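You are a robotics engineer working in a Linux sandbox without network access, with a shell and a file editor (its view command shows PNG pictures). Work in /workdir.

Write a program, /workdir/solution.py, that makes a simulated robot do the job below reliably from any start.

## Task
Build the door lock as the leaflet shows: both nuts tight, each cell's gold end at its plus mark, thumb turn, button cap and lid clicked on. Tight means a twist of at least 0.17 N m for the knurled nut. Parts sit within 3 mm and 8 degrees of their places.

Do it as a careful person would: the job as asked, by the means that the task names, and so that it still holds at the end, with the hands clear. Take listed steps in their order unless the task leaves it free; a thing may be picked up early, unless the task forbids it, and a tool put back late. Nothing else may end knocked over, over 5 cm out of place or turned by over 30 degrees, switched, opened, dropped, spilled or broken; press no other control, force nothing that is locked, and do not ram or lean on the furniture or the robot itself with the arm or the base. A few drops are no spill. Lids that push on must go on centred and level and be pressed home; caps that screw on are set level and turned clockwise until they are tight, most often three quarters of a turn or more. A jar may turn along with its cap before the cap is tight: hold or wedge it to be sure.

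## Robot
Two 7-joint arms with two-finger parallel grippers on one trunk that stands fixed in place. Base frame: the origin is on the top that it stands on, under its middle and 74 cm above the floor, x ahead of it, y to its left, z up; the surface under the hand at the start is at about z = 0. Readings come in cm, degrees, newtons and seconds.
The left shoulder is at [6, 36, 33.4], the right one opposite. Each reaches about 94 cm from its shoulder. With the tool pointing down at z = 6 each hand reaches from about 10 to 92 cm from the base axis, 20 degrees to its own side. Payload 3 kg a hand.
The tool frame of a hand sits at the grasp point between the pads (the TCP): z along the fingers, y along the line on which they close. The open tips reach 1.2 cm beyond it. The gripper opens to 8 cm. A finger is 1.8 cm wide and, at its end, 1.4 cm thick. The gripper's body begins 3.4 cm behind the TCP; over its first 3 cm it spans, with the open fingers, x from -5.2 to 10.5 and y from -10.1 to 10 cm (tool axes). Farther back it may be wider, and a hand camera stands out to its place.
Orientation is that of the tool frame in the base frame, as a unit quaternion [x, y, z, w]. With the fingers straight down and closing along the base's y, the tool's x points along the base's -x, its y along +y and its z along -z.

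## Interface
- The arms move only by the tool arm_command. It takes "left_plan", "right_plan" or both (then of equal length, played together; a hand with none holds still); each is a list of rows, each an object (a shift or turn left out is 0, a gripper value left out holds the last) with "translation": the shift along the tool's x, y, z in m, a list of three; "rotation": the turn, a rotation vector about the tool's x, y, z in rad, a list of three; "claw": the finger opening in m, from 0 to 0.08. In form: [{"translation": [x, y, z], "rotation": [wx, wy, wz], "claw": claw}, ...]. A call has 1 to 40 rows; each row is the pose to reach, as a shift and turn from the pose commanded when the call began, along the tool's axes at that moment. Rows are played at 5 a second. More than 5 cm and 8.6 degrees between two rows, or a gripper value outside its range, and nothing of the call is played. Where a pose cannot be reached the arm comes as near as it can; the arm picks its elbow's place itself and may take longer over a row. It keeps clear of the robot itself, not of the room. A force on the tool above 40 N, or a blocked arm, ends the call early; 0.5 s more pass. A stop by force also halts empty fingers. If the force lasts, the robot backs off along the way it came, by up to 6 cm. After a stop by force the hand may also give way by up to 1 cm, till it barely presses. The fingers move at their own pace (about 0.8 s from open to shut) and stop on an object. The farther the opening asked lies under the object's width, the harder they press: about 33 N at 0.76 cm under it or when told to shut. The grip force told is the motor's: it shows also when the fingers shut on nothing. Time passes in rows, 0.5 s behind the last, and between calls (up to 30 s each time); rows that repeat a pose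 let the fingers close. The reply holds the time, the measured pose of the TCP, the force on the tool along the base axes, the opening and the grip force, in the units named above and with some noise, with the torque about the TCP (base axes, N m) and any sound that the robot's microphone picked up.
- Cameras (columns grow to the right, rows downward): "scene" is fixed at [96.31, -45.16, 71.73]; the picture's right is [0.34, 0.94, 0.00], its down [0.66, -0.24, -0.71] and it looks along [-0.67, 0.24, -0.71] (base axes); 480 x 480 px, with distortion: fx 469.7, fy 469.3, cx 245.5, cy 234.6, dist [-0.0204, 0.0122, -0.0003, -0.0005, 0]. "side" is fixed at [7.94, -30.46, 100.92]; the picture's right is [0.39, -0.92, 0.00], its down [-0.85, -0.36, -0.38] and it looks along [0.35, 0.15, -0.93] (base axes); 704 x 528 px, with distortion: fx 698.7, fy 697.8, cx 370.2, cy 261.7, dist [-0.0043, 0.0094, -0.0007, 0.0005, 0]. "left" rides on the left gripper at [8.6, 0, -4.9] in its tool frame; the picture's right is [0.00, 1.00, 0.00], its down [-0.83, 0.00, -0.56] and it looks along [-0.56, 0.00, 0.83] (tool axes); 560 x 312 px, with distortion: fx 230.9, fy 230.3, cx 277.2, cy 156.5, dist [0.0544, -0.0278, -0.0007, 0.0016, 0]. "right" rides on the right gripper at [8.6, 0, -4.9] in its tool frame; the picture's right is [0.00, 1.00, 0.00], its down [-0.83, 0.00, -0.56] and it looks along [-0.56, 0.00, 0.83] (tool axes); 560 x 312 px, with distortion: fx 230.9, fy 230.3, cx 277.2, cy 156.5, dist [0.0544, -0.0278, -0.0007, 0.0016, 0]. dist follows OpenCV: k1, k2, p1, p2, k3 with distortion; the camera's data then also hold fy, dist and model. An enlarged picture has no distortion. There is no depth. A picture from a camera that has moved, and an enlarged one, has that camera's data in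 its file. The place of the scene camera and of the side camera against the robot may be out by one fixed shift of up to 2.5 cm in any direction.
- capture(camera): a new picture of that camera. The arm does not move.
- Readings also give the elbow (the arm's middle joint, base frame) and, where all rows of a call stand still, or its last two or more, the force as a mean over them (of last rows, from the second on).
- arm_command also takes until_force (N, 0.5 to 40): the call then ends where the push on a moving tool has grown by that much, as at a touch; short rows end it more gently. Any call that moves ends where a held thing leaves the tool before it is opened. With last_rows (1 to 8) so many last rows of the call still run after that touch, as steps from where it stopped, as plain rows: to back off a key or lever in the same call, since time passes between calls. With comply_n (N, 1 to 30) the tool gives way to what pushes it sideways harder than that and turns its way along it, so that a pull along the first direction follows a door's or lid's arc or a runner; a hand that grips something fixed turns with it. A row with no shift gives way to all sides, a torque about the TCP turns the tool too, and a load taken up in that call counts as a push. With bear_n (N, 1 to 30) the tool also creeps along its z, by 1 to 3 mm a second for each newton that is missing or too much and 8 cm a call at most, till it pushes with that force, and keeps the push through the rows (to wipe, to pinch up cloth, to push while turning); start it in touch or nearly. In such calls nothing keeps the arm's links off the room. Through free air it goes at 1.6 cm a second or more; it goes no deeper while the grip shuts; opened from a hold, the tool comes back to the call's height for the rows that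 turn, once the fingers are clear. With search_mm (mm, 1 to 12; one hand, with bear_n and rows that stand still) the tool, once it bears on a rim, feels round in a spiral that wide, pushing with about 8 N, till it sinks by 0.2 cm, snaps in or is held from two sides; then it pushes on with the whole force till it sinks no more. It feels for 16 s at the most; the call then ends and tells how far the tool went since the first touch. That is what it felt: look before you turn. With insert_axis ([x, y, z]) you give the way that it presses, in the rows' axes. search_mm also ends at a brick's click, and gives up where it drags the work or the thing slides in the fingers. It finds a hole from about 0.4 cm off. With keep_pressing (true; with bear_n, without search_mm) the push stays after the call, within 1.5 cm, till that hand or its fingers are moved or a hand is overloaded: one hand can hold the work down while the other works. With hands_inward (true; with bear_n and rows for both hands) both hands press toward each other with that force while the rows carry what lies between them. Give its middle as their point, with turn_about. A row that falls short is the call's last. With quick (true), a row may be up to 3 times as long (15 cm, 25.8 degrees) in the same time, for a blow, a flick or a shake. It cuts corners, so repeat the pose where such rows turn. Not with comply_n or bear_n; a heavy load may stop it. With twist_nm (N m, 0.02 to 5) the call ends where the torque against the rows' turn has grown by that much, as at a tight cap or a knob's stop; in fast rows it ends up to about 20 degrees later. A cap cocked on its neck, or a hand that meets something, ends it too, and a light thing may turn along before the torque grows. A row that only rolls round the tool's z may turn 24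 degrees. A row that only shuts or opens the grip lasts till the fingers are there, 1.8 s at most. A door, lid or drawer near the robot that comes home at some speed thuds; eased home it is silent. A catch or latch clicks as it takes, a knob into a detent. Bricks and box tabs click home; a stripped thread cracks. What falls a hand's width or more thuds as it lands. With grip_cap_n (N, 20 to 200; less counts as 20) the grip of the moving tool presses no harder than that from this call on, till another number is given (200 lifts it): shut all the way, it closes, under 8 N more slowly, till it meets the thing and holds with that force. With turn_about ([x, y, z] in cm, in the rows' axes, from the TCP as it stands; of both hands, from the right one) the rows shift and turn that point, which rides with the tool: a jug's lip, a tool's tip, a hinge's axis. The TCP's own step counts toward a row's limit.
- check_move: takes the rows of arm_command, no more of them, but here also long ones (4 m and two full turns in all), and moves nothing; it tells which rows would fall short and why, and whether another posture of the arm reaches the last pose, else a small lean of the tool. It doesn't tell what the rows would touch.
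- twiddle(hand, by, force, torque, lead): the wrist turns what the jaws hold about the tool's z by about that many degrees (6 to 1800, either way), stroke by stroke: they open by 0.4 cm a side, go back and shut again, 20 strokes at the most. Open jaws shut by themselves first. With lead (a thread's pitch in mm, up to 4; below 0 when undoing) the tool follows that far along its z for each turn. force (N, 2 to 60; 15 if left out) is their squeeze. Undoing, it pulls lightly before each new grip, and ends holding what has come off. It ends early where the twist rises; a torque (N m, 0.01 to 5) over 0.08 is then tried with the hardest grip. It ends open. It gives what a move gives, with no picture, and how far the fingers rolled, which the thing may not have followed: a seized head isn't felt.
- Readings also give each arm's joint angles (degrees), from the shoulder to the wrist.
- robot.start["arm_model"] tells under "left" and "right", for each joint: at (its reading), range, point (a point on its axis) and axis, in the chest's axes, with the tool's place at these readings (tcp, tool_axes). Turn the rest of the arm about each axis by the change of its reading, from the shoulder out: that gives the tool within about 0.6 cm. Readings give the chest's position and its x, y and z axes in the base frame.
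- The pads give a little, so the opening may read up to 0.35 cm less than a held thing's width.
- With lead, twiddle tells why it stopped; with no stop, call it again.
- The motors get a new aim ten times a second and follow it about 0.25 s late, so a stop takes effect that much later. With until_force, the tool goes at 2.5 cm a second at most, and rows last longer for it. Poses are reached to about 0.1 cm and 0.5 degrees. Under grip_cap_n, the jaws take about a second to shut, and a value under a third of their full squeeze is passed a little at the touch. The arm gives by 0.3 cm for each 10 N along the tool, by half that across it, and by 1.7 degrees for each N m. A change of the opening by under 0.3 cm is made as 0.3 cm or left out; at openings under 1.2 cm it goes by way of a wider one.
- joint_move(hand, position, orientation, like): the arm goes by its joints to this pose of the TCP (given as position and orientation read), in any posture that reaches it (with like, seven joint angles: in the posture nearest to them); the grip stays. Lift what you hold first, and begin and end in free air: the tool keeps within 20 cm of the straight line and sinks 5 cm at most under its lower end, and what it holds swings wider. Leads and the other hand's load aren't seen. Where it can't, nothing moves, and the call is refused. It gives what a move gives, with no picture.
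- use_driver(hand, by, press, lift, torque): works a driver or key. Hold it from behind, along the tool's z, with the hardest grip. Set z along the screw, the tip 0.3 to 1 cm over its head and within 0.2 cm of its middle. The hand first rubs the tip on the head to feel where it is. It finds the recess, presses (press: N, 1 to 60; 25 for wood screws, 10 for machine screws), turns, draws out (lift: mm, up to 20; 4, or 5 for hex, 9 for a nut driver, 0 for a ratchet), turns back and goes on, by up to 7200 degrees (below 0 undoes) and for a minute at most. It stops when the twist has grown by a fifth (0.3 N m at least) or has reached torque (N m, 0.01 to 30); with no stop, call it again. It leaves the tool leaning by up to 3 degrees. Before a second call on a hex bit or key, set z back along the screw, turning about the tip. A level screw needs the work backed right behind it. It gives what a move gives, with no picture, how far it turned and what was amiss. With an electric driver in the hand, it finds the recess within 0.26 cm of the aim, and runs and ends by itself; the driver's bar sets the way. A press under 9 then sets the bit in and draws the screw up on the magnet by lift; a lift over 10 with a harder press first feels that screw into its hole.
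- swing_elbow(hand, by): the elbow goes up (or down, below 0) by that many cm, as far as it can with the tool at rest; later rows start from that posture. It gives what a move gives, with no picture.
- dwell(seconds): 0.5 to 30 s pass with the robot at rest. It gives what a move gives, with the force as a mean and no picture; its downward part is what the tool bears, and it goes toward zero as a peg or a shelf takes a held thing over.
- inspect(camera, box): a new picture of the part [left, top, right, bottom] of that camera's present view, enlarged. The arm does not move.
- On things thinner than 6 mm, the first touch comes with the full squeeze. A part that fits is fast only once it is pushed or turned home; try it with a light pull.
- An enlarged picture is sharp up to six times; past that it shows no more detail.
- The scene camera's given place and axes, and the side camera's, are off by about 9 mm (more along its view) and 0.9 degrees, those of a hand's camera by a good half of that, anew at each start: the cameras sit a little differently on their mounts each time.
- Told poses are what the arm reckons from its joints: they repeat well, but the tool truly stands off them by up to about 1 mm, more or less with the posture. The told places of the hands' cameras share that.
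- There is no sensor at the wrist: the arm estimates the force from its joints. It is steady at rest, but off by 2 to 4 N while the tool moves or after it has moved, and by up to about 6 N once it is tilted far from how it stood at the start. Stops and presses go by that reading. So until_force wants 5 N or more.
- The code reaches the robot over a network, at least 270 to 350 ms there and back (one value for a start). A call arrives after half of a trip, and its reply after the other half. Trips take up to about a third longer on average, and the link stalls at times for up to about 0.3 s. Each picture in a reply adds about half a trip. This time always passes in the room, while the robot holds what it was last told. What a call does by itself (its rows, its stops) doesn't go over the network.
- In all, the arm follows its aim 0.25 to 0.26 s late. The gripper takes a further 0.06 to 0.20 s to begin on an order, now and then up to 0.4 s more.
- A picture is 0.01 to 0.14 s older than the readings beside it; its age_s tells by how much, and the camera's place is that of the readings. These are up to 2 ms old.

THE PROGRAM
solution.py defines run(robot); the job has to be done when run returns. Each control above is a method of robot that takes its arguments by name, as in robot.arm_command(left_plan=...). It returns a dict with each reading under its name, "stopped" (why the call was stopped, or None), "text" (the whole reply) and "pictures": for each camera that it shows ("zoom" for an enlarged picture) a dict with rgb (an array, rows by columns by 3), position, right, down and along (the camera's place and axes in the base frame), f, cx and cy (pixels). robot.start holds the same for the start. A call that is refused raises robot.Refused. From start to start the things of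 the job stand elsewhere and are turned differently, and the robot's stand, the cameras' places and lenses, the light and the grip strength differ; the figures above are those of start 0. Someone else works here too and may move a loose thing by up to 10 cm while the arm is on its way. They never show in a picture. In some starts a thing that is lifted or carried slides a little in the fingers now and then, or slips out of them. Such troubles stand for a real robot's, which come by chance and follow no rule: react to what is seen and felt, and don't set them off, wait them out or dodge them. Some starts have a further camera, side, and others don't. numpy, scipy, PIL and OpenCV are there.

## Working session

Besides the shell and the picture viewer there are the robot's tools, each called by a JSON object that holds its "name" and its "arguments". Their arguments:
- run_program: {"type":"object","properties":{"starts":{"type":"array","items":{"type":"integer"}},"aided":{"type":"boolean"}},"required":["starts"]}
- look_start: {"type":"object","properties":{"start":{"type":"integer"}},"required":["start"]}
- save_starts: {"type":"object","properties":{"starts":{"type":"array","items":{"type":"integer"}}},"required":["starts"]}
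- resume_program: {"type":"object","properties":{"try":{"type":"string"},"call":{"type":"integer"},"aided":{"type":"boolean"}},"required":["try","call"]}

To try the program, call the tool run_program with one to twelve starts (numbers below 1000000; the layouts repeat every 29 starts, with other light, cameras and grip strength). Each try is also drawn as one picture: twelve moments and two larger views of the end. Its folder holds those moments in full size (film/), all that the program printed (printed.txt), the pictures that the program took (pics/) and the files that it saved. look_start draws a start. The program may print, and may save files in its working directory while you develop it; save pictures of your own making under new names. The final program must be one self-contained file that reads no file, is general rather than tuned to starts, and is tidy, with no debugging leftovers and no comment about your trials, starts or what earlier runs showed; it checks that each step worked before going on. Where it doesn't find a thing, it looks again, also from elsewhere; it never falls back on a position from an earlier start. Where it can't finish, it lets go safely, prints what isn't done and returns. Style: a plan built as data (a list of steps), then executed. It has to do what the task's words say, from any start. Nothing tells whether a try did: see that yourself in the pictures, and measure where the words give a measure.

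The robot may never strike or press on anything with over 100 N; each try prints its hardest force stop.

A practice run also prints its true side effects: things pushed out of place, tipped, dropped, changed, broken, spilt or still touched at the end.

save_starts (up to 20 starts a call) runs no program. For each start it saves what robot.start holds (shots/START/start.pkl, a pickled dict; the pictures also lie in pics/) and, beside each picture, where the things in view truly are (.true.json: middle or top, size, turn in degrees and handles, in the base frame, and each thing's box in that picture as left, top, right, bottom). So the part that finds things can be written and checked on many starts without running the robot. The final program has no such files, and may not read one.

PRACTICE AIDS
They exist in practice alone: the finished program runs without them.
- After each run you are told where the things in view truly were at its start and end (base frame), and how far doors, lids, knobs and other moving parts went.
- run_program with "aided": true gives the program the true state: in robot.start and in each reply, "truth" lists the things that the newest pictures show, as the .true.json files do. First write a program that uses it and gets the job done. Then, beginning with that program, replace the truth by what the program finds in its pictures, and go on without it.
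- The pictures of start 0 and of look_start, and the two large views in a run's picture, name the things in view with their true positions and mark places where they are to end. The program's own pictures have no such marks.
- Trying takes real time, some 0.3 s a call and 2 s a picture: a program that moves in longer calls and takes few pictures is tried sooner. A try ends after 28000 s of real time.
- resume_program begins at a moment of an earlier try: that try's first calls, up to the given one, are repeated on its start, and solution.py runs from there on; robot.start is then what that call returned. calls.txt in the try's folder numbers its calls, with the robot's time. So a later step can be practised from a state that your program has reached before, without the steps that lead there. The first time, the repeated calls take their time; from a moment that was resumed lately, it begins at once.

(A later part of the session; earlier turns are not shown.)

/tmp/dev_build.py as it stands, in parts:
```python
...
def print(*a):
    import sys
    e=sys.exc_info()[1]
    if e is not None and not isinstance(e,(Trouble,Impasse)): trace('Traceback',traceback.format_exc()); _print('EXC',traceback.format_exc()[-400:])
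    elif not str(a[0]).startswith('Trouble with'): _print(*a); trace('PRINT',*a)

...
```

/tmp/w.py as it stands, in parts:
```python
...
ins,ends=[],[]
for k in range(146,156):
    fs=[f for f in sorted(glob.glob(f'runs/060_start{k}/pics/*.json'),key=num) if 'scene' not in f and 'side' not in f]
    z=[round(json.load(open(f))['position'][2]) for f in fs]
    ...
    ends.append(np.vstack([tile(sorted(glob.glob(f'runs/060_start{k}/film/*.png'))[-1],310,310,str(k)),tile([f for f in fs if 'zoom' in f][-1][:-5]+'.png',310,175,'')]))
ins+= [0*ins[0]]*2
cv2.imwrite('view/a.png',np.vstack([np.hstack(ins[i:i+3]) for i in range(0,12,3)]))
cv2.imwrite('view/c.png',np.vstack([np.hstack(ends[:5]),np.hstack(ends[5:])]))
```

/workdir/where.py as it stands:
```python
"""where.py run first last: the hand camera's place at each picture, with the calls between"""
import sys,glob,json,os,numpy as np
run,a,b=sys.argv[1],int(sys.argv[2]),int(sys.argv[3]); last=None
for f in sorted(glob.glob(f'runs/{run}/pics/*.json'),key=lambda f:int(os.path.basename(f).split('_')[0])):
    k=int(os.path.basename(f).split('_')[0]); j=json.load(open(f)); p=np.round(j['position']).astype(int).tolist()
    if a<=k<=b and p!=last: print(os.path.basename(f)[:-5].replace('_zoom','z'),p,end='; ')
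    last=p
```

{"name": "run_program", "arguments": {"starts": [157,158,159,160,161,162,163,164,165,166]}}

```text
start 157: the program ran to its end; ended at 1748 s after 861 calls; force stops 0; side effects: none; picture: runs/069_start157/film.png
truly, at the start (base frame, cm): dead bolt middle [38.4, -35.6, 0.7], turned 47.0 degrees; round buzzer middle [47.7, 0.2, 0.7], turned -138.0 degrees; worm motor middle [10.4, -6.7, 0.9], turned -162.0 degrees; large gear middle [16.9, 14.8, 0.8], turned -55.0 degrees; small gear middle [11.0, 12.4, 0.8], turned 123.0 degrees; circuit board middle [31.0, 22.4, 0.8], turned 6.0 degrees; lock cover middle [68.6, -31.9, 2.3], turned 61.0 degrees; teal cell middle [35.5, 10.1, 0.7], turned -89.0 degrees; teal cell middle [23.7, 8.6, 0.7], turned -8.0 degrees; teal cell middle [31.4, -2.2, 0.7], turned 97.0 degrees; teal cell middle [37.0, -2.3, 1.2], turned -45.0 degrees; knurled nut middle [31.9, -35.8, 0.7], turned -82.0 degrees; knurled nut middle [45.9, -35.9, 0.7], turned -67.0 degrees; thumb turn middle [48.3, -25.0, 1.1], turned 113.0 degrees; red button cap middle [46.0, -17.9, 0.6], turned -136.0 degrees; battery lid middle [44.8, -7.8, 1.6], turned -49.0 degrees
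truly, at the end (base frame, cm): dead bolt middle [35.7, -24.2, 2.3], turned -45.0 degrees; round buzzer middle [39.2, -18.3, 2.3], turned 89.0 degrees; worm motor middle [35.1, -15.7, 2.5], turned -44.0 degrees; large gear middle [35.0, -18.7, 3.0], turned 128.0 degrees; small gear middle [37.6, -20.3, 3.0], turned 65.0 degrees; circuit board middle [30.0, -19.7, 3.0], turned -45.0 degrees; lock cover middle [34.5, -19.5, 3.9], turned -45.0 degrees; teal cell middle [28.8, -14.0, 2.3], turned 135.0 degrees; teal cell middle [27.5, -12.7, 2.3], turned -45.0 degrees; teal cell middle [26.3, -11.4, 2.3], turned 135.0 degrees; teal cell middle [25.0, -10.2, 2.3], turned -45.0 degrees; knurled nut middle [31.2, -15.6, 5.7], turned 52.0 degrees; knurled nut middle [40.7, -20.2, 5.7], turned -65.0 degrees; thumb turn middle [35.0, -18.7, 7.3], turned 136.0 degrees; red button cap middle [29.4, -19.6, 5.6], turned -43.0 degrees; battery lid middle [26.9, -12.0, 3.2], turned -45.0 degrees
The lock is built.

start 158: the program ran to its end; ended at 1677 s after 838 calls; force stops 0; side effects: none; picture: runs/069_start158/film.png
truly, at the start (base frame, cm): dead bolt middle [43.8, -28.0, 0.7], turned -36.0 degrees; round buzzer middle [47.1, -18.4, 0.7], turned -60.0 degrees; worm motor middle [15.5, 4.1, 0.9], turned 95.0 degrees; large gear middle [23.3, 13.1, 0.8], turned -159.0 degrees; small gear middle [19.4, -7.2, 0.8], turned -81.0 degrees; circuit board middle [17.5, -23.6, 0.8], turned 102.0 degrees; lock cover middle [72.0, -22.2, 2.3], turned 119.0 degrees; teal cell middle [24.7, -0.1, 0.7], turned -43.0 degrees; teal cell middle [37.8, 7.6, 0.7], turned -93.0 degrees; teal cell middle [47.3, -0.9, 0.7], turned 81.0 degrees; teal cell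 middle [37.0, -2.3, 1.2], turned -45.0 degrees; knurled nut middle [47.3, -37.8, 0.7], turned -47.0 degrees; knurled nut middle [56.0, -33.4, 0.7], turned -110.0 degrees; thumb turn middle [54.8, -17.6, 1.1], turned -109.0 degrees; red button cap middle [53.3, -7.4, 0.6], turned -48.0 degrees; battery lid middle [42.7, -8.8, 1.6], turned -42.0 degrees
truly, at the end (base frame, cm): dead bolt middle [35.7, -24.2, 2.3], turned -45.0 degrees; round buzzer middle [39.1, -18.3, 2.3], turned 5.0 degrees; worm motor middle [35.1, -15.8, 2.5], turned -45.0 degrees; large gear middle [35.0, -18.7, 3.0], turned 83.0 degrees; small gear middle [37.5, -20.3, 3.0], turned 161.0 degrees; circuit board middle [29.9, -19.6, 3.0], turned -45.0 degrees; lock cover middle [34.3, -19.6, 3.9], turned -45.0 degrees; teal cell middle [26.3, -11.4, 2.3], turned 135.0 degrees; teal cell middle [28.9, -13.9, 2.3], turned 135.0 degrees; teal cell middle [27.5, -12.7, 2.3], turned -45.0 degrees; teal cell middle [24.9, -10.2, 2.3], turned -44.0 degrees; knurled nut middle [31.2, -15.6, 5.7], turned -147.0 degrees; knurled nut middle [40.7, -20.2, 5.7], turned 39.0 degrees; thumb turn middle [35.0, -18.7, 7.3], turned -45.0 degrees; red button cap middle [29.3, -19.6, 5.6], turned -123.0 degrees; battery lid middle [26.9, -12.0, 3.2], turned 135.0 degrees
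Trouble with the board: it does not lie as it did.
The lock is built.

start 159: the program ran to its end; ended at 1871 s after 952 calls; force stops 0; side effects: none; picture: runs/069_start159/film.png
truly, at the start (base frame, cm): dead bolt middle [48.4, -23.6, 0.7], turned 45.0 degrees; round buzzer middle [55.6, -27.8, 0.7], turned 11.0 degrees; worm motor middle [25.9, -23.2, 0.9], turned -46.0 degrees; large gear middle [20.7, -2.1, 0.8], turned 133.0 degrees; small gear middle [5.4, -19.4, 0.8], turned -69.0 degrees; circuit board middle [13.0, -1.8, 0.8], turned -129.0 degrees; lock cover middle [67.4, -32.0, 2.3], turned 41.0 degrees; teal cell middle [27.3, 9.4, 0.7], turned -167.0 degrees; teal cell middle [33.0, 2.9, 1.2], turned -52.0 degrees; teal cell middle [39.5, 6.5, 0.7], turned 15.0 degrees; teal cell middle [37.8, -3.1, 1.2], turned -52.0 degrees; knurled nut middle [43.8, -37.8, 0.7], turned 28.0 degrees; knurled nut middle [48.5, -32.1, 0.7], turned -82.0 degrees; thumb turn middle [60.8, -13.4, 1.1], turned 122.0 degrees; red button cap middle [50.9, -26.6, 0.6], turned -36.0 degrees; battery lid middle [47.1, -7.2, 1.6], turned 35.0 degrees
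truly, at the end (base frame, cm): dead bolt middle [35.7, -24.2, 2.3], turned -45.0 degrees; round buzzer middle [39.1, -18.3, 2.3], turned 118.0 degrees; worm motor middle [35.1, -15.7, 2.5], turned -45.0 degrees; large gear middle [35.1, -18.7, 3.0], turned -159.0 degrees; small gear middle [37.6, -20.3, 3.0], turned 66.0 degrees; circuit board middle [29.9, -19.6, 3.0], turned -45.0 degrees; lock cover middle [34.4, -19.5, 3.9], turned -45.0 degrees; teal cell middle [28.9, -13.9, 2.3], turned -45.0 degrees; teal cell middle [26.3, -11.4, 2.3], turned 135.0 degrees; teal cell middle [27.5, -12.7, 2.3], turned -45.0 degrees; teal cell middle [25.0, -10.1, 2.3], turned -45.0 degrees; knurled nut middle [31.2, -15.6, 5.7], turned 67.0 degrees; knurled nut middle [40.7, -20.2, 5.7], turned 41.0 degrees; thumb turn middle [35.0, -18.7, 7.3], turned 135.0 degrees; red button cap middle [29.4, -19.6, 5.6], turned -83.0 degrees; battery lid middle [26.9, -12.0, 3.2], turned -45.0 degrees
The lock is built.

start 160: the program ran to its end; ended at 2003 s after 1042 calls; force stops 0; side effects: none; picture: runs/069_start160/film.png
truly, at the start (base frame, cm): dead bolt middle [23.3, -25.7, 0.7], turned -38.0 degrees; round buzzer middle [57.9, -21.5, 0.7], turned -158.0 degrees; worm motor middle [19.6, 2.7, 0.9], turned -68.0 degrees; large gear middle [5.7, 12.7, 0.8], turned 160.0 degrees; small gear middle [11.5, -24.6, 0.8], turned 108.0 degrees; circuit board middle [15.8, -15.6, 0.8], turned 58.0 degrees; lock cover middle [75.5, -20.4, 2.3], turned 20.0 degrees; teal cell middle [17.3, 11.0, 0.7], turned 14.0 degrees; teal cell middle [26.1, 10.2, 0.7], turned -8.0 degrees; teal cell middle [37.3, 7.7, 0.7], turned 172.0 degrees; teal cell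 middle [40.6, 4.2, 0.7], turned -36.0 degrees; knurled nut middle [47.6, -38.3, 0.7], turned 65.0 degrees; knurled nut middle [58.5, -46.3, 0.7], turned 125.0 degrees; thumb turn middle [49.7, -17.5, 1.1], turned 98.0 degrees; red button cap middle [57.8, -11.5, 0.6], turned 138.0 degrees; battery lid middle [45.4, -8.0, 1.6], turned -33.0 degrees
truly, at the end (base frame, cm): dead bolt middle [35.7, -24.2, 2.3], turned -45.0 degrees; round buzzer middle [39.2, -18.3, 2.3], turned 114.0 degrees; worm motor middle [35.1, -15.6, 2.5], turned -45.0 degrees; large gear middle [35.0, -18.8, 3.0], turned 129.0 degrees; small gear middle [37.6, -20.3, 3.0], turned -88.0 degrees; circuit board middle [30.0, -19.7, 3.0], turned -45.0 degrees; lock cover middle [34.4, -19.5, 3.9], turned -45.0 degrees; teal cell middle [26.3, -11.3, 2.3], turned -46.0 degrees; teal cell middle [27.5, -12.7, 2.3], turned -44.0 degrees; teal cell middle [28.8, -14.0, 2.3], turned 135.0 degrees; teal cell middle [25.0, -10.1, 2.3], turned -45.0 degrees; knurled nut middle [31.2, -15.6, 5.7], turned -74.0 degrees; knurled nut middle [40.7, -20.2, 5.7], turned -148.0 degrees; thumb turn middle [35.0, -18.7, 7.3], turned -45.0 degrees; red button cap middle [29.4, -19.5, 5.6], turned 67.0 degrees; battery lid middle [26.9, -12.0, 3.2], turned 135.0 degrees
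Trouble with the cell: the left hand was stopped.
Trouble with the cell: the left hand was stopped.
Trouble with the large gear: the right arm was stopped on its way.
Trouble with the small gear: it does not lie as it did.
Trouble with the nut: the right arm was stopped on its way.
Trouble with the nut: it does not lie as it did.
The lock is built.

start 161: the program ran to its end; ended at 1606 s after 821 calls; force stops 0; side effects: none; picture: runs/069_start161/film.png
truly, at the start (base frame, cm): dead bolt middle [22.6, 16.9, 0.7], turned 93.0 degrees; round buzzer middle [44.2, 15.8, 0.7], turned -15.0 degrees; worm motor middle [40.3, 51.1, 0.9], turned -20.0 degrees; large gear middle [65.4, 33.0, 0.8], turned -76.0 degrees; small gear middle [54.9, 35.7, 0.8], turned -67.0 degrees; circuit board middle [67.2, 48.2, 0.8], turned -146.0 degrees; lock cover middle [15.9, -6.6, 2.3], turned 40.0 degrees; teal cell middle [68.4, 24.6, 0.7], turned 173.0 degrees; teal cell middle [61.6, 17.7, 0.7], turned 13.0 degrees; teal cell middle [57.2, 15.7, 0.7], turned 37.0 degrees; teal cell middle [51.7, 20.4, 1.2], turned -126.0 degrees; knurled nut middle [23.8, 7.6, 0.7], turned -59.0 degrees; knurled nut middle [32.5, 5.9, 0.7], turned -121.0 degrees; thumb turn middle [40.6, -3.6, 1.1], turned 59.0 degrees; red button cap middle [44.0, 2.5, 0.6], turned 13.0 degrees; battery lid middle [50.8, 9.3, 1.6], turned -42.0 degrees
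truly, at the end (base frame, cm): dead bolt middle [32.3, 20.9, 2.3], turned -135.0 degrees; round buzzer middle [38.3, 17.5, 2.3], turned -148.0 degrees; worm motor middle [40.8, 21.5, 2.5], turned -135.0 degrees; large gear middle [37.8, 21.6, 3.0], turned 74.0 degrees; lock cover middle [37.0, 22.2, 3.9], turned -135.0 degrees; teal cell middle [42.7, 27.8, 2.3], turned 46.0 degrees; teal cell middle [45.3, 30.3, 2.3], turned 45.0 degrees; teal cell middle [46.5, 31.6, 2.3], turned -134.0 degrees; teal cell middle [43.9, 29.0, 2.3], turned -135.0 degrees; knurled nut middle [40.9, 25.4, 5.8], turned -105.0 degrees; knurled nut middle [36.3, 15.8, 5.7], turned 88.0 degrees; thumb turn middle [37.8, 21.6, 7.3], turned -135.0 degrees; red button cap middle [36.9, 27.2, 5.6], turned -93.0 degrees; battery lid middle [44.5, 29.7, 3.2], turned -135.0 degrees
The lock is built.

start 162: the program ran to its end; ended at 1670 s after 862 calls; force stops 0; side effects: none; picture: runs/069_start162/film.png
truly, at the start (base frame, cm): dead bolt middle [41.2, -40.4, 0.7], turned 159.0 degrees; round buzzer middle [19.2, -26.5, 0.7], turned -151.0 degrees; worm motor middle [15.9, -2.1, 0.9], turned 68.0 degrees; large gear middle [26.6, -26.2, 0.8], turned 112.0 degrees; small gear middle [20.0, -22.1, 0.8], turned -66.0 degrees; circuit board middle [10.1, -12.1, 0.8], turned -106.0 degrees; lock cover middle [64.6, -30.8, 2.3], turned 41.0 degrees; teal cell middle [23.9, -2.4, 0.7], turned 156.0 degrees; teal cell middle [27.3, 12.8, 0.7], turned 14.0 degrees; teal cell middle [34.1, -5.2, 0.7], turned -132.0 degrees; teal cell middle [39.4, 4.4, 0.7], turned -160.0 degrees; knurled nut middle [49.2, -44.4, 0.7], turned 59.0 degrees; knurled nut middle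 [50.9, -39.1, 0.7], turned 162.0 degrees; thumb turn middle [54.2, -17.1, 1.1], turned -23.0 degrees; red button cap middle [43.7, -16.7, 0.6], turned 37.0 degrees; battery lid middle [46.0, -6.6, 1.6], turned -47.0 degrees
truly, at the end (base frame, cm): dead bolt middle [35.7, -24.3, 2.3], turned -46.0 degrees; round buzzer middle [39.2, -18.2, 2.3], turned -118.0 degrees; worm motor middle [35.2, -15.7, 2.5], turned -45.0 degrees; large gear middle [35.1, -18.7, 3.0], turned 146.0 degrees; small gear middle [37.6, -20.3, 3.0], turned 70.0 degrees; circuit board middle [30.0, -19.6, 3.0], turned -45.0 degrees; lock cover middle [34.4, -19.4, 3.9], turned -45.0 degrees; teal cell middle [27.5, -12.7, 2.3], turned -45.0 degrees; teal cell middle [28.8, -13.9, 2.3], turned 135.0 degrees; teal cell middle [24.9, -10.2, 2.3], turned -45.0 degrees; teal cell middle [26.3, -11.4, 2.3], turned 135.0 degrees; knurled nut middle [31.2, -15.6, 5.7], turned 111.0 degrees; knurled nut middle [40.7, -20.2, 5.7], turned -62.0 degrees; thumb turn middle [35.0, -18.7, 7.3], turned -45.0 degrees; red button cap middle [29.3, -19.5, 5.6], turned -109.0 degrees; battery lid middle [26.9, -12.0, 3.2], turned -45.0 degrees
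Trouble with the cell: the hand met something.
Trouble with the cell: the hand met something.
The lock is built.

start 163: the program ran to its end; ended at 2620 s after 1552 calls; force stops 0; side effects: none; picture: runs/069_start163/film.png
truly, at the start (base frame, cm): dead bolt middle [29.7, 38.1, 0.7], turned 179.0 degrees; round buzzer middle [33.0, 11.9, 0.7], turned -72.0 degrees; worm motor middle [81.1, 37.3, 0.9], turned -48.0 degrees; large gear middle [46.4, 44.9, 0.8], turned -80.0 degrees; small gear middle [46.6, 19.5, 0.8], turned 14.0 degrees; circuit board middle [69.8, 39.0, 0.8], turned -56.0 degrees; lock cover middle [25.5, -3.1, 2.3], turned 113.0 degrees; teal cell middle [70.1, 26.6, 0.7], turned 25.0 degrees; teal cell middle [57.9, 34.3, 0.7], turned -166.0 degrees; teal cell middle [56.9, 22.3, 1.2], turned -135.0 degrees; teal cell middle [54.3, 19.6, 1.2], turned -135.0 degrees; knurled nut middle [20.1, 10.5, 0.7], turned 176.0 degrees; knurled nut middle [28.4, 14.6, 0.7], turned 153.0 degrees; thumb turn middle [34.7, 7.2, 1.1], turned -47.0 degrees; red button cap middle [40.2, 7.9, 0.6], turned -109.0 degrees; battery lid middle [49.5, 11.8, 1.6], turned -121.0 degrees
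truly, at the end (base frame, cm): dead bolt middle [32.3, 20.9, 2.3], turned -135.0 degrees; round buzzer middle [38.3, 17.4, 2.3], turned 95.0 degrees; worm motor middle [40.8, 21.5, 2.5], turned -135.0 degrees; large gear middle [64.6, 48.0, 1.1], turned -91.0 degrees; small gear middle [46.6, 19.5, 0.8], turned 14.0 degrees; circuit board middle [36.9, 26.7, 3.0], turned -135.0 degrees; lock cover middle [25.5, -3.1, 2.3], turned 113.0 degrees; teal cell middle [42.7, 27.8, 2.3], turned 45.0 degrees; teal cell middle [46.5, 31.6, 2.3], turned -135.0 degrees; teal cell middle [44.0, 29.0, 2.3], turned 45.0 degrees; teal cell middle [45.3, 30.3, 2.3], turned 45.0 degrees; knurled nut middle [20.1, 10.5, 0.7], turned 176.0 degrees; knurled nut middle [28.4, 14.6, 0.7], turned 153.0 degrees; thumb turn middle [34.7, 7.2, 1.1], turned -47.0 degrees; red button cap middle [40.2, 7.9, 0.6], turned -109.0 degrees; battery lid middle [49.5, 11.8, 1.6], turned -121.0 degrees
arge gear: the right hand was stopped.
Trouble with the large gear: the right hand was stopped.
Trouble with the large gear: the right hand was stopped.
Trouble with the large gear: the right hand was stopped.
Trouble with the large gear: the right hand was stopped.
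Trouble with the large gear: the right hand was stopped.
Trouble with the large gear: the right hand was stopped.
Trouble with the large gear: the right hand was stopped.
Trouble with the large gear: the right hand was stopped.
Trouble with the large gear: the right hand was stopped.
Trouble with the large gear: the right hand was stopped.
Trouble with the large gear: the right hand was stopped.
Trouble with the large gear: the right hand was stopped.
Trouble with the large gear: the right hand was stopped.
Trouble with the large gear: the right hand was stopped.
Trouble with the large gear: the right hand was stopped.
Trouble with the large gear: the right hand was stopped.
Trouble with the large gear: the right hand was stopped.
Trouble with the large gear: the right hand was stopped.
Trouble with the large gear: the right hand was stopped.
Trouble with the large gear: the right hand was stopped.
Trouble with the large gear: the right hand was stopped.
Trouble with the large gear: the right hand was stopped.
Trouble with the large gear: the right hand was stopped.
Trouble with the large gear: the right hand was stopped.
Trouble with the large gear: the right hand was stopped.
Trouble with the large gear: the right hand was stopped.
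Trouble with the large gear: the right hand was stopped.
Trouble with the large gear: the right hand was stopped.
Trouble with the large gear: the right hand was stopped.
Trouble with the large gear: the right hand was stopped.
Trouble with the large gear: the right hand was stopped.
Trouble with the large gear: the right hand was stopped.
Trouble with the large gear: the right hand was stopped.
Trouble with the large gear: the right hand was stopped.
Trouble with the large gear: the right hand was stopped.
Trouble with the large gear: the right hand was stopped.
Trouble with the large gear: the right hand was stopped.
Trouble with the large gear: the right hand was stopped.
Trouble with the large gear: the right hand was stopped.
Trouble with the large gear: the right hand was stopped.
Trouble with the large gear: the right hand was stopped.
Stopped: the large gear could not be fitted.
Not done: large gear, small gear, cover, nut, nut, button cap, thumb turn, lid

start 164: the program ran to its end; ended at 1804 s after 899 calls; force stops 0; side effects: none; picture: runs/069_start164/film.png
truly, at the start (base frame, cm): dead bolt middle [60.4, -17.7, 0.7], turned -33.0 degrees; round buzzer middle [56.1, -10.6, 0.7], turned 27.0 degrees; worm motor middle [10.5, 3.6, 0.9], turned 26.0 degrees; large gear middle [20.4, -20.1, 0.8], turned -82.0 degrees; small gear middle [33.0, 8.4, 0.8], turned 113.0 degrees; circuit board middle [13.9, 12.7, 0.8], turned 104.0 degrees; lock cover middle [70.6, -32.3, 2.3], turned -91.0 degrees; teal cell middle [30.8, 14.6, 0.7], turned -114.0 degrees; teal cell middle [18.2, 6.5, 0.7], turned 131.0 degrees; teal cell middle [29.7, 0.6, 1.2], turned -50.0 degrees; teal cell middle [32.1, -2.3, 1.2], turned -50.0 degrees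; knurled nut middle [50.8, -35.5, 0.7], turned 23.0 degrees; knurled nut middle [47.7, -40.4, 0.7], turned 167.0 degrees; thumb turn middle [47.7, -21.8, 1.1], turned -148.0 degrees; red button cap middle [44.4, -26.6, 0.6], turned 51.0 degrees; battery lid middle [46.2, -6.2, 1.6], turned 16.0 degrees
truly, at the end (base frame, cm): dead bolt middle [35.7, -24.3, 2.3], turned -44.0 degrees; round buzzer middle [39.2, -18.3, 2.3], turned -109.0 degrees; worm motor middle [35.2, -15.7, 2.5], turned -44.0 degrees; large gear middle [35.0, -18.7, 3.0], turned -84.0 degrees; small gear middle [37.5, -20.2, 3.0], turned 98.0 degrees; circuit board middle [30.0, -19.6, 3.0], turned -45.0 degrees; lock cover middle [34.3, -19.4, 3.9], turned -45.0 degrees; teal cell middle [28.8, -13.9, 2.3], turned 135.0 degrees; teal cell middle [27.5, -12.7, 2.3], turned -45.0 degrees; teal cell middle [26.3, -11.4, 2.3], turned 135.0 degrees; teal cell middle [25.0, -10.2, 2.3], turned -45.0 degrees; knurled nut middle [40.7, -20.2, 5.7], turned 163.0 degrees; knurled nut middle [31.2, -15.6, 5.7], turned 160.0 degrees; thumb turn middle [35.0, -18.7, 7.3], turned 136.0 degrees; red button cap middle [29.3, -19.5, 5.6], turned -127.0 degrees; battery lid middle [26.9, -12.0, 3.2], turned -45.0 degrees
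Trouble with the cell: the left hand was stopped.
The lock is built.

start 165: the program ran to its end; ended at 1621 s after 803 calls; force stops 0; side effects: none; picture: runs/069_start165/film.png
truly, at the start (base frame, cm): dead bolt middle [23.2, -23.8, 0.7], turned 21.0 degrees; round buzzer middle [51.7, -21.9, 0.7], turned 42.0 degrees; worm motor middle [13.2, 21.5, 0.9], turned 119.0 degrees; large gear middle [48.4, -18.0, 0.8], turned 163.0 degrees; small gear middle [34.9, -8.0, 0.8], turned -180.0 degrees; circuit board middle [11.9, -1.1, 0.8], turned 72.0 degrees; lock cover middle [67.2, -25.1, 2.3], turned -86.0 degrees; teal cell middle [20.5, 5.9, 0.7], turned 176.0 degrees; teal cell middle [25.7, 11.2, 0.7], turned 123.0 degrees; teal cell middle [30.8, -2.3, 0.7], turned -174.0 degrees; teal cell middle [42.5, 0.8, 0.7], turned -54.0 degrees; knurled nut middle [51.3, -26.8, 0.7], turned -114.0 degrees; knurled nut middle [42.3, -49.8, 0.7], turned -122.0 degrees; thumb turn middle [53.6, -14.4, 1.1], turned -156.0 degrees; red button cap middle [42.7, -32.0, 0.6], turned -153.0 degrees; battery lid middle [45.5, -6.4, 1.6], turned -48.0 degrees
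truly, at the end (base frame, cm): dead bolt middle [35.7, -24.2, 2.3], turned -45.0 degrees; round buzzer middle [39.2, -18.3, 2.3], turned 12.0 degrees; worm motor middle [35.1, -15.7, 2.5], turned -44.0 degrees; large gear middle [35.0, -18.8, 3.0], turned -170.0 degrees; small gear middle [37.5, -20.3, 3.0], turned -30.0 degrees; circuit board middle [30.0, -19.7, 3.0], turned -45.0 degrees; lock cover middle [34.4, -19.4, 3.9], turned -45.0 degrees; teal cell middle [27.5, -12.7, 2.3], turned -45.0 degrees; teal cell middle [28.9, -13.9, 2.3], turned 135.0 degrees; teal cell middle [24.9, -10.2, 2.3], turned -45.0 degrees; teal cell middle [26.2, -11.4, 2.3], turned 135.0 degrees; knurled nut middle [31.2, -15.6, 5.7], turned -114.0 degrees; knurled nut middle [40.7, -20.2, 5.7], turned -47.0 degrees; thumb turn middle [35.0, -18.7, 7.3], turned 135.0 degrees; red button cap middle [29.4, -19.5, 5.6], turned 41.0 degrees; battery lid middle [26.9, -12.0, 3.2], turned -45.0 degrees
Trouble with the cell: the hand met something.
Trouble with the cell: the hand met something.
The lock is built.

start 166: the program ran to its end; ended at 1857 s after 923 calls; force stops 0; side effects: none; picture: runs/069_start166/film.png
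truly, at the start (base frame, cm): dead bolt middle [40.7, -46.2, 0.7], turned 145.0 degrees; round buzzer middle [44.8, -15.3, 0.7], turned 19.0 degrees; worm motor middle [9.5, -13.0, 0.9], turned 154.0 degrees; large gear middle [18.6, -7.0, 0.8], turned 86.0 degrees; small gear middle [17.8, 17.8, 0.8], turned -172.0 degrees; circuit board middle [24.2, 12.5, 0.8], turned 30.0 degrees; lock cover middle [77.4, -20.3, 2.3], turned -147.0 degrees; teal cell middle [18.1, 4.7, 0.7], turned 13.0 degrees; teal cell middle [24.1, 0.6, 0.7], turned -136.0 degrees; teal cell middle [42.3, -1.4, 0.7], turned -41.0 degrees; teal cell middle [34.9, -7.1, 0.7], turned -134.0 degrees; knurled nut middle [38.4, -36.9, 0.7], turned -157.0 degrees; knurled nut middle [44.2, -34.5, 0.7], turned -25.0 degrees; thumb turn middle [53.4, -22.3, 1.1], turned 63.0 degrees; red button cap middle [42.9, -29.2, 0.6], turned -138.0 degrees; battery lid middle [48.7, -6.0, 1.6], turned 126.0 degrees
truly, at the end (base frame, cm): dead bolt middle [35.7, -24.2, 2.3], turned -45.0 degrees; round buzzer middle [39.2, -18.3, 2.3], turned 91.0 degrees; worm motor middle [35.1, -15.7, 2.5], turned -44.0 degrees; large gear middle [35.0, -18.8, 3.0], turned 175.0 degrees; small gear middle [37.6, -20.3, 3.0], turned 116.0 degrees; circuit board middle [29.9, -19.7, 3.0], turned -45.0 degrees; lock cover middle [34.4, -19.4, 3.8], turned -45.0 degrees; teal cell middle [27.5, -12.7, 2.3], turned -45.0 degrees; teal cell middle [28.8, -13.9, 2.3], turned -45.0 degrees; teal cell middle [26.3, -11.4, 2.3], turned 135.0 degrees; teal cell middle [25.0, -10.1, 2.3], turned -44.0 degrees; knurled nut middle [40.7, -20.2, 5.7], turned -22.0 degrees; knurled nut middle [31.2, -15.6, 5.7], turned -163.0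 degrees; thumb turn middle [35.0, -18.7, 7.3], turned 135.0 degrees; red button cap middle [29.4, -19.5, 5.6], turned 56.0 degrees; battery lid middle [26.9, -12.0, 3.2], turned 135.0 degrees
Trouble with the cell: it is not under the hand.
Trouble with the cell: the left arm was stopped on its way.
The lock is built.
```

```bash
cd /workdir; cmp solution.py runs/069_start157/solution.py && echo identical; python polar.py $(for s in 157 158 159 160 162 164 165 166; do echo 069_start$s:26.9:-12:-45; done) 069_start161:44.6:29.7:-135; sed -i 's/range(146,156)/(157,158,159,160,161,162,164,165,166)/; s/060_start/069_start/g; s/ins+= \[0\*ins\[0\]\]\*2/ends+=[0*ends[0]]/; s/range(0,12,3)/range(0,9,3)/' /tmp/w.py && python /tmp/w.py; sort runs/069_start163/printed.txt | uniq -c; head -8 runs/069_start163/printed.txt; python where.py 069_start163 480 900 | cut -c1-1200; echo; for s in 161 157; do awk '{d=$2-p; p=$2; printf "%s:%s%.1f ", $1, substr($4,1,1), d}' runs/069_start$s/calls.txt | python -c "
import sys,re
t=sys.stdin.read().split(); run=[]
for x in t+['0:j0']:
    if x.split(':')[1][0]=='a': run.append(x)
    else:
        if len(run)>40: print('$s',len(run),' '.join(run[-24:]))
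        run=[]"; done
```

```text
identical
      1 Not done: large gear, small gear, cover, nut, nut, button cap, thumb turn, lid
      1 Stopped: the large gear could not be fitted.
      1 Trouble with the board: it does not lie as it did.
      1 Trouble with the bolt: it does not lie as it did.
      2 Trouble with the bolt: the right hand was stopped.
      1 Trouble with the buzzer: the hand met something.
      1 Trouble with the buzzer: there is no room for the fingers.
      1 Trouble with the cell: it is not fast.
      1 Trouble with the cell: it is not in its seat.
      2 Trouble with the large gear: it is not under the hand.
      1 Trouble with the large gear: the left arm was stopped on its way.
      2 Trouble with the large gear: the right hand did not get where it was sent.
     51 Trouble with the large gear: the right hand was stopped.
Trouble with the cell: it is not fast.
Trouble with the cell: it is not in its seat.
Trouble with the buzzer: the hand met something.
Trouble with the buzzer: there is no room for the fingers.
Trouble with the bolt: the right hand was stopped.
Trouble with the bolt: it does not lie as it did.
Trouble with the bolt: the right hand was stopped.
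Trouble with the board: it does not lie as it did.
481z [31, 13, 10]; 493z [31, 13, 19]; 497_right [22, 38, 18]; 500z [22, 38, 9]; 509_right [29, 40, 31]; 515_right [45, 29, 32]; 524_right [22, 38, 18]; 527z [22, 38, 9]; 538z [34, 6, 18]; 545_right [39, -2, 31]; 552_right [34, 6, 18]; 558_right [45, 29, 32]; 572_left [31, 10, 16]; 575z [33, 8, 7]; 584z [53, 68, 25]; 590_left [51, 54, 31]; 594_left [44, 56, 18]; 598z [44, 56, 9]; 606z [31, 0, 18]; 621z [31, 0, 9]; 631_right [37, -2, 36]; 635_right [45, 29, 32]; 643_right [47, 0, 18]; 646z [47, 0, 9]; 654z [28, 16, 11]; 661z [28, 17, 19]; 669_left [75, 32, 18]; 674_left [40, 25, 32]; 683_left [49, 21, 27]; 687_left [65, 46, 18]; 690z [65, 46, 9]; 697z [34, 6, 18]; 713z [34, 6, 9]; 720z [43, 33, 11]; 727z [43, 33, 19]; 736_left [75, 45, 18]; 739z [75, 45, 9]; 746z [48, 28, 10]; 755z [48, 28, 19]; 758_left [44, 37, 18]; 761z [43, 37, 9]; 774_left [59, 43, 35]; 778_left [39, 24, 32]; 789_left [49, 21, 27]; 794_left [49, 51, 16]; 798z [54, 51, 6]; 803_left [63, 46, 36]; 807_left [39, 24, 32]; 818_left [49, 21, 27]; 824_left [49, 50, 16]; 828z [54, 50, 6]; 833_left [63, 46, 36]; 838z [63, 46, 35]; 841z [75, 58, 27]; 844z [55, 58, 27]; 847z [65, 40, 24]; 851z [76, 48, 23]; 855z [57, 40, 23

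161 149 584:a1.4 585:a3.7 586:a1.7 587:a1.6 588:a1.1 589:a1.2 590:a4.0 591:a1.7 592:a1.7 593:a1.0 594:a1.3 595:a3.3 596:a1.6 597:a1.7 598:a1.0 599:a1.5 600:a1.7 601:a1.2 602:a1.1 603:a1.1 604:a1.4 605:a1.5 606:a1.2 607:a2.3
161 94 692:a1.3 693:a4.8 694:a1.2 695:a2.3 696:a1.1 697:a1.4 698:a5.5 699:a1.2 700:a2.5 701:a1.0 702:a1.3 703:a4.7 704:a1.2 705:a2.3 706:a1.1 707:a1.2 708:a3.2 709:a1.2 710:a1.5 711:a1.0 712:a1.5 713:a2.1 714:a1.3 715:a2.2
157 132 640:a1.4 641:a3.7 642:a1.7 643:a1.7 644:a1.0 645:a1.5 646:a3.8 647:a1.3 648:a1.6 649:a1.1 650:a1.2 651:a3.7 652:a1.7 653:a1.6 654:a1.1 655:a1.3 656:a2.7 657:a1.3 658:a1.4 659:a1.1 660:a1.3 661:a1.5 662:a1.5 663:a2.3
157 82 740:a1.3 741:a4.7 742:a1.2 743:a2.4 744:a1.1 745:a1.2 746:a7.5 747:a1.9 748:a2.3 749:a1.1 750:a1.5 751:a7.8 752:a1.3 753:a2.3 754:a1.1 755:a1.2 756:a3.4 757:a1.3 758:a1.6 759:a1.1 760:a1.3 761:a1.8 762:a1.3 763:a2.3
```

View /workdir/view/b.png

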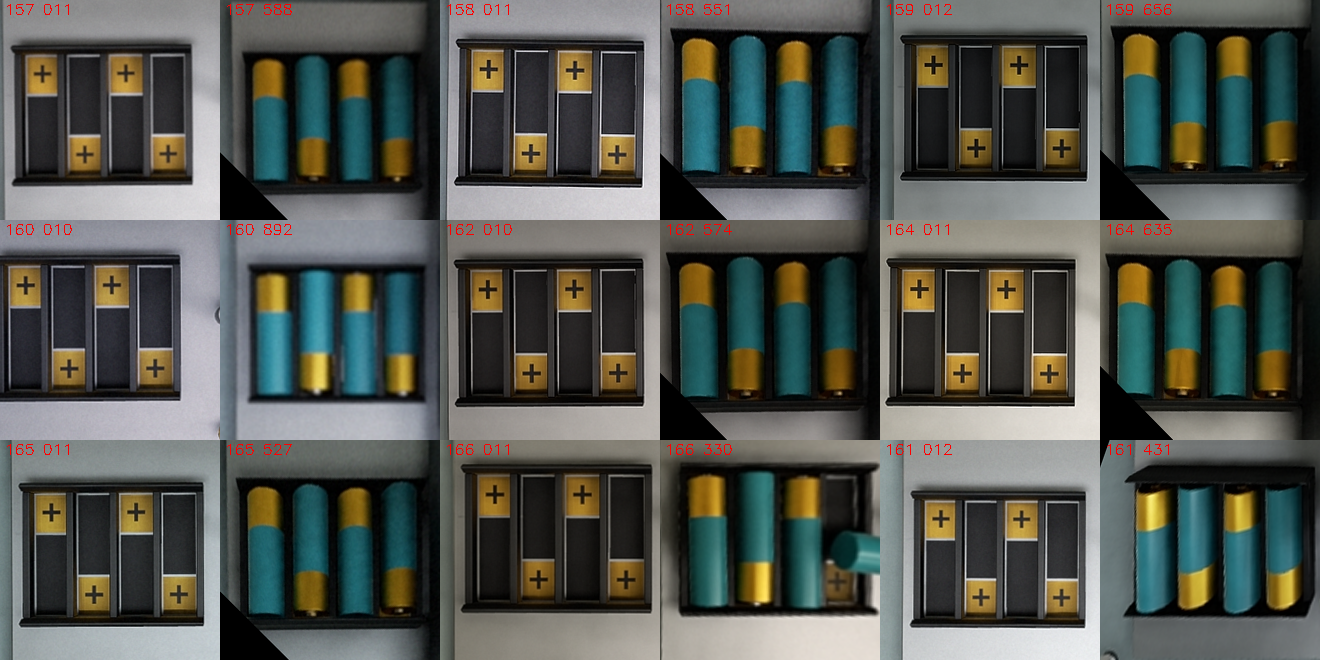

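View /workdir/view/a.png

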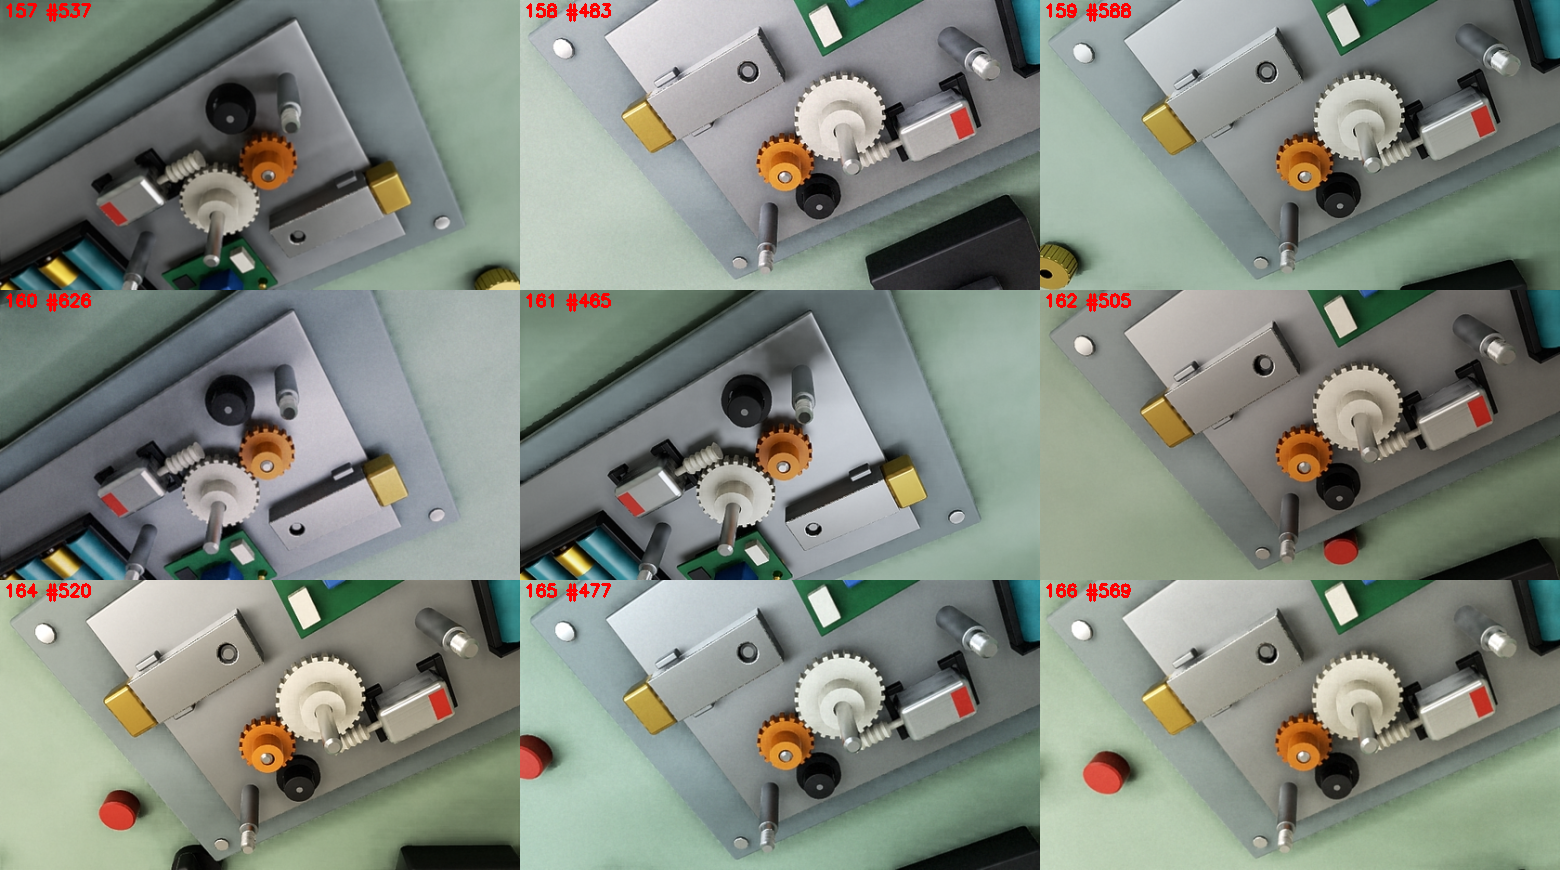

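View /workdir/runs/069_start163/film.png

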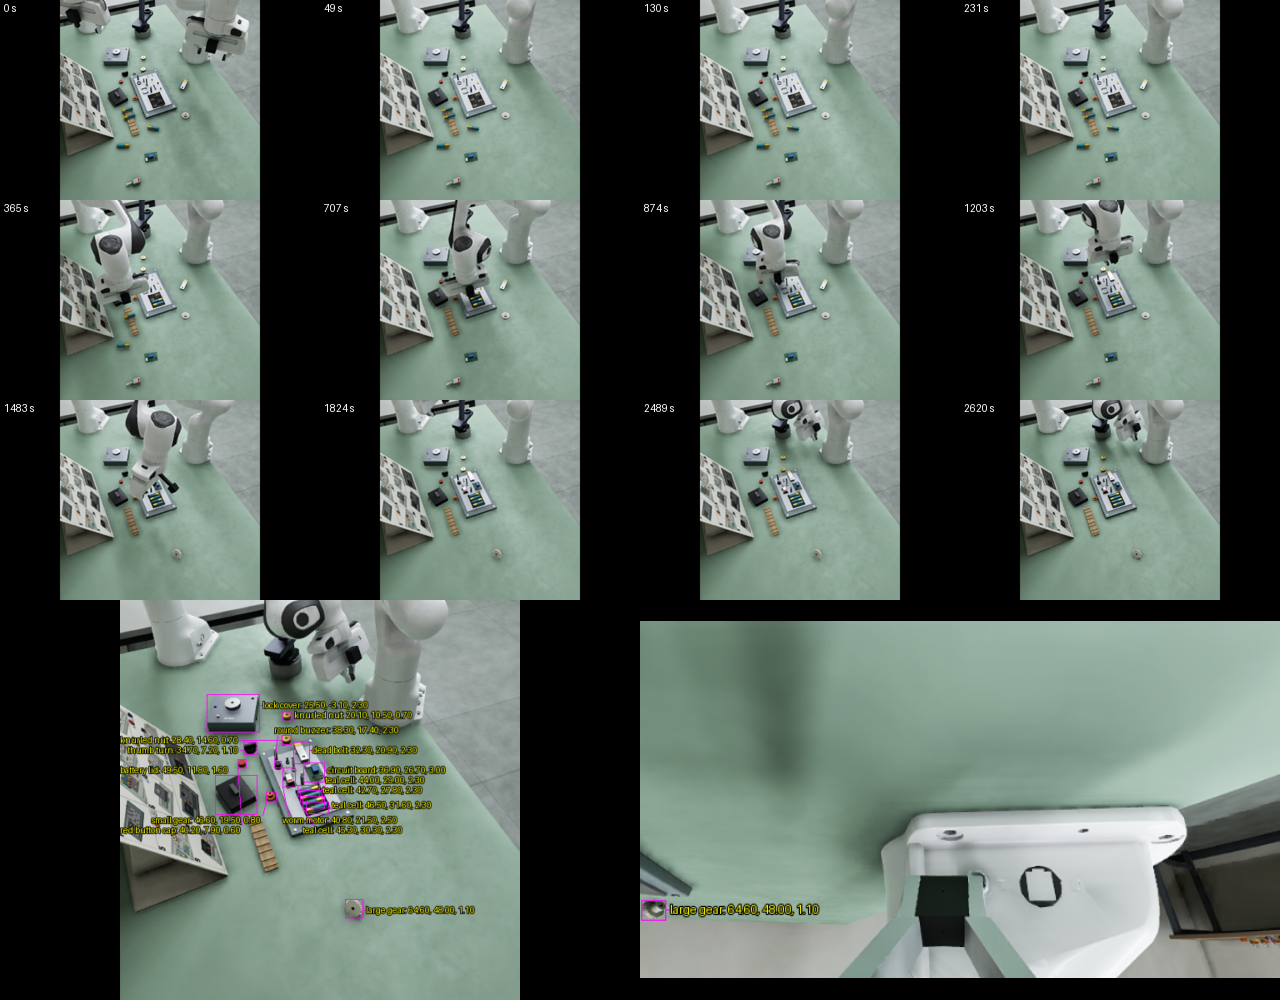

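```bash
cd /workdir && python near.py 069_start166 26.9 -12 2.3 331 900 4 11 && cp view/a.png /tmp/a1.png && python near.py 069_start161 40.9 25.4 5.8 520 2000 4 6 && cp view/a.png /tmp/a2.png && python near.py 069_start161 36.3 15.8 5.7 660 2000 4 6 && python - <<'EOF'
import cv2,numpy as np
cv2.imwrite('view/b.png',np.vstack([cv2.imread(f) for f in ('/tmp/a1.png','/tmp/a2.png','view/a.png')]))
EOF
python where.py 069_start163 855 3000 | tr ';' '\n' | tail -14 | tr '\n' ';'; for s in 160 162 164 165 166; do echo; echo $s; cat runs/069_start$s/printed.txt | head -7; done
```

```text
8
5
4
 1099_left [38, 6, 41]; 1108_left [56, 20, 24]; 1123_left [-9, 4, 24]; 1132_left [19, 3, 41]; 1141_left [51, 11, 41]; 1147_left [23, -4, 41]; 1156_left [30, 6, 41]; 1165_left [32, 0, 41]; 1172_left [93, 44, 40]; 1178_left [16, 0, 34]; 1185_left [39, 24, 32]; 1207_right [42, 27, 32]; 1218_right [20, 9, 27]; 
160
Trouble with the cell: the left hand was stopped.
Trouble with the cell: the left hand was stopped.
Trouble with the large gear: the right arm was stopped on its way.
Trouble with the small gear: it does not lie as it did.
Trouble with the nut: the right arm was stopped on its way.
Trouble with the nut: it does not lie as it did.
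The lock is built.

162
Trouble with the cell: the hand met something.
Trouble with the cell: the hand met something.
The lock is built.

164
Trouble with the cell: the left hand was stopped.
The lock is built.

165
Trouble with the cell: the hand met something.
Trouble with the cell: the hand met something.
The lock is built.

166
Trouble with the cell: it is not under the hand.
Trouble with the cell: the left arm was stopped on its way.
The lock is built.
```

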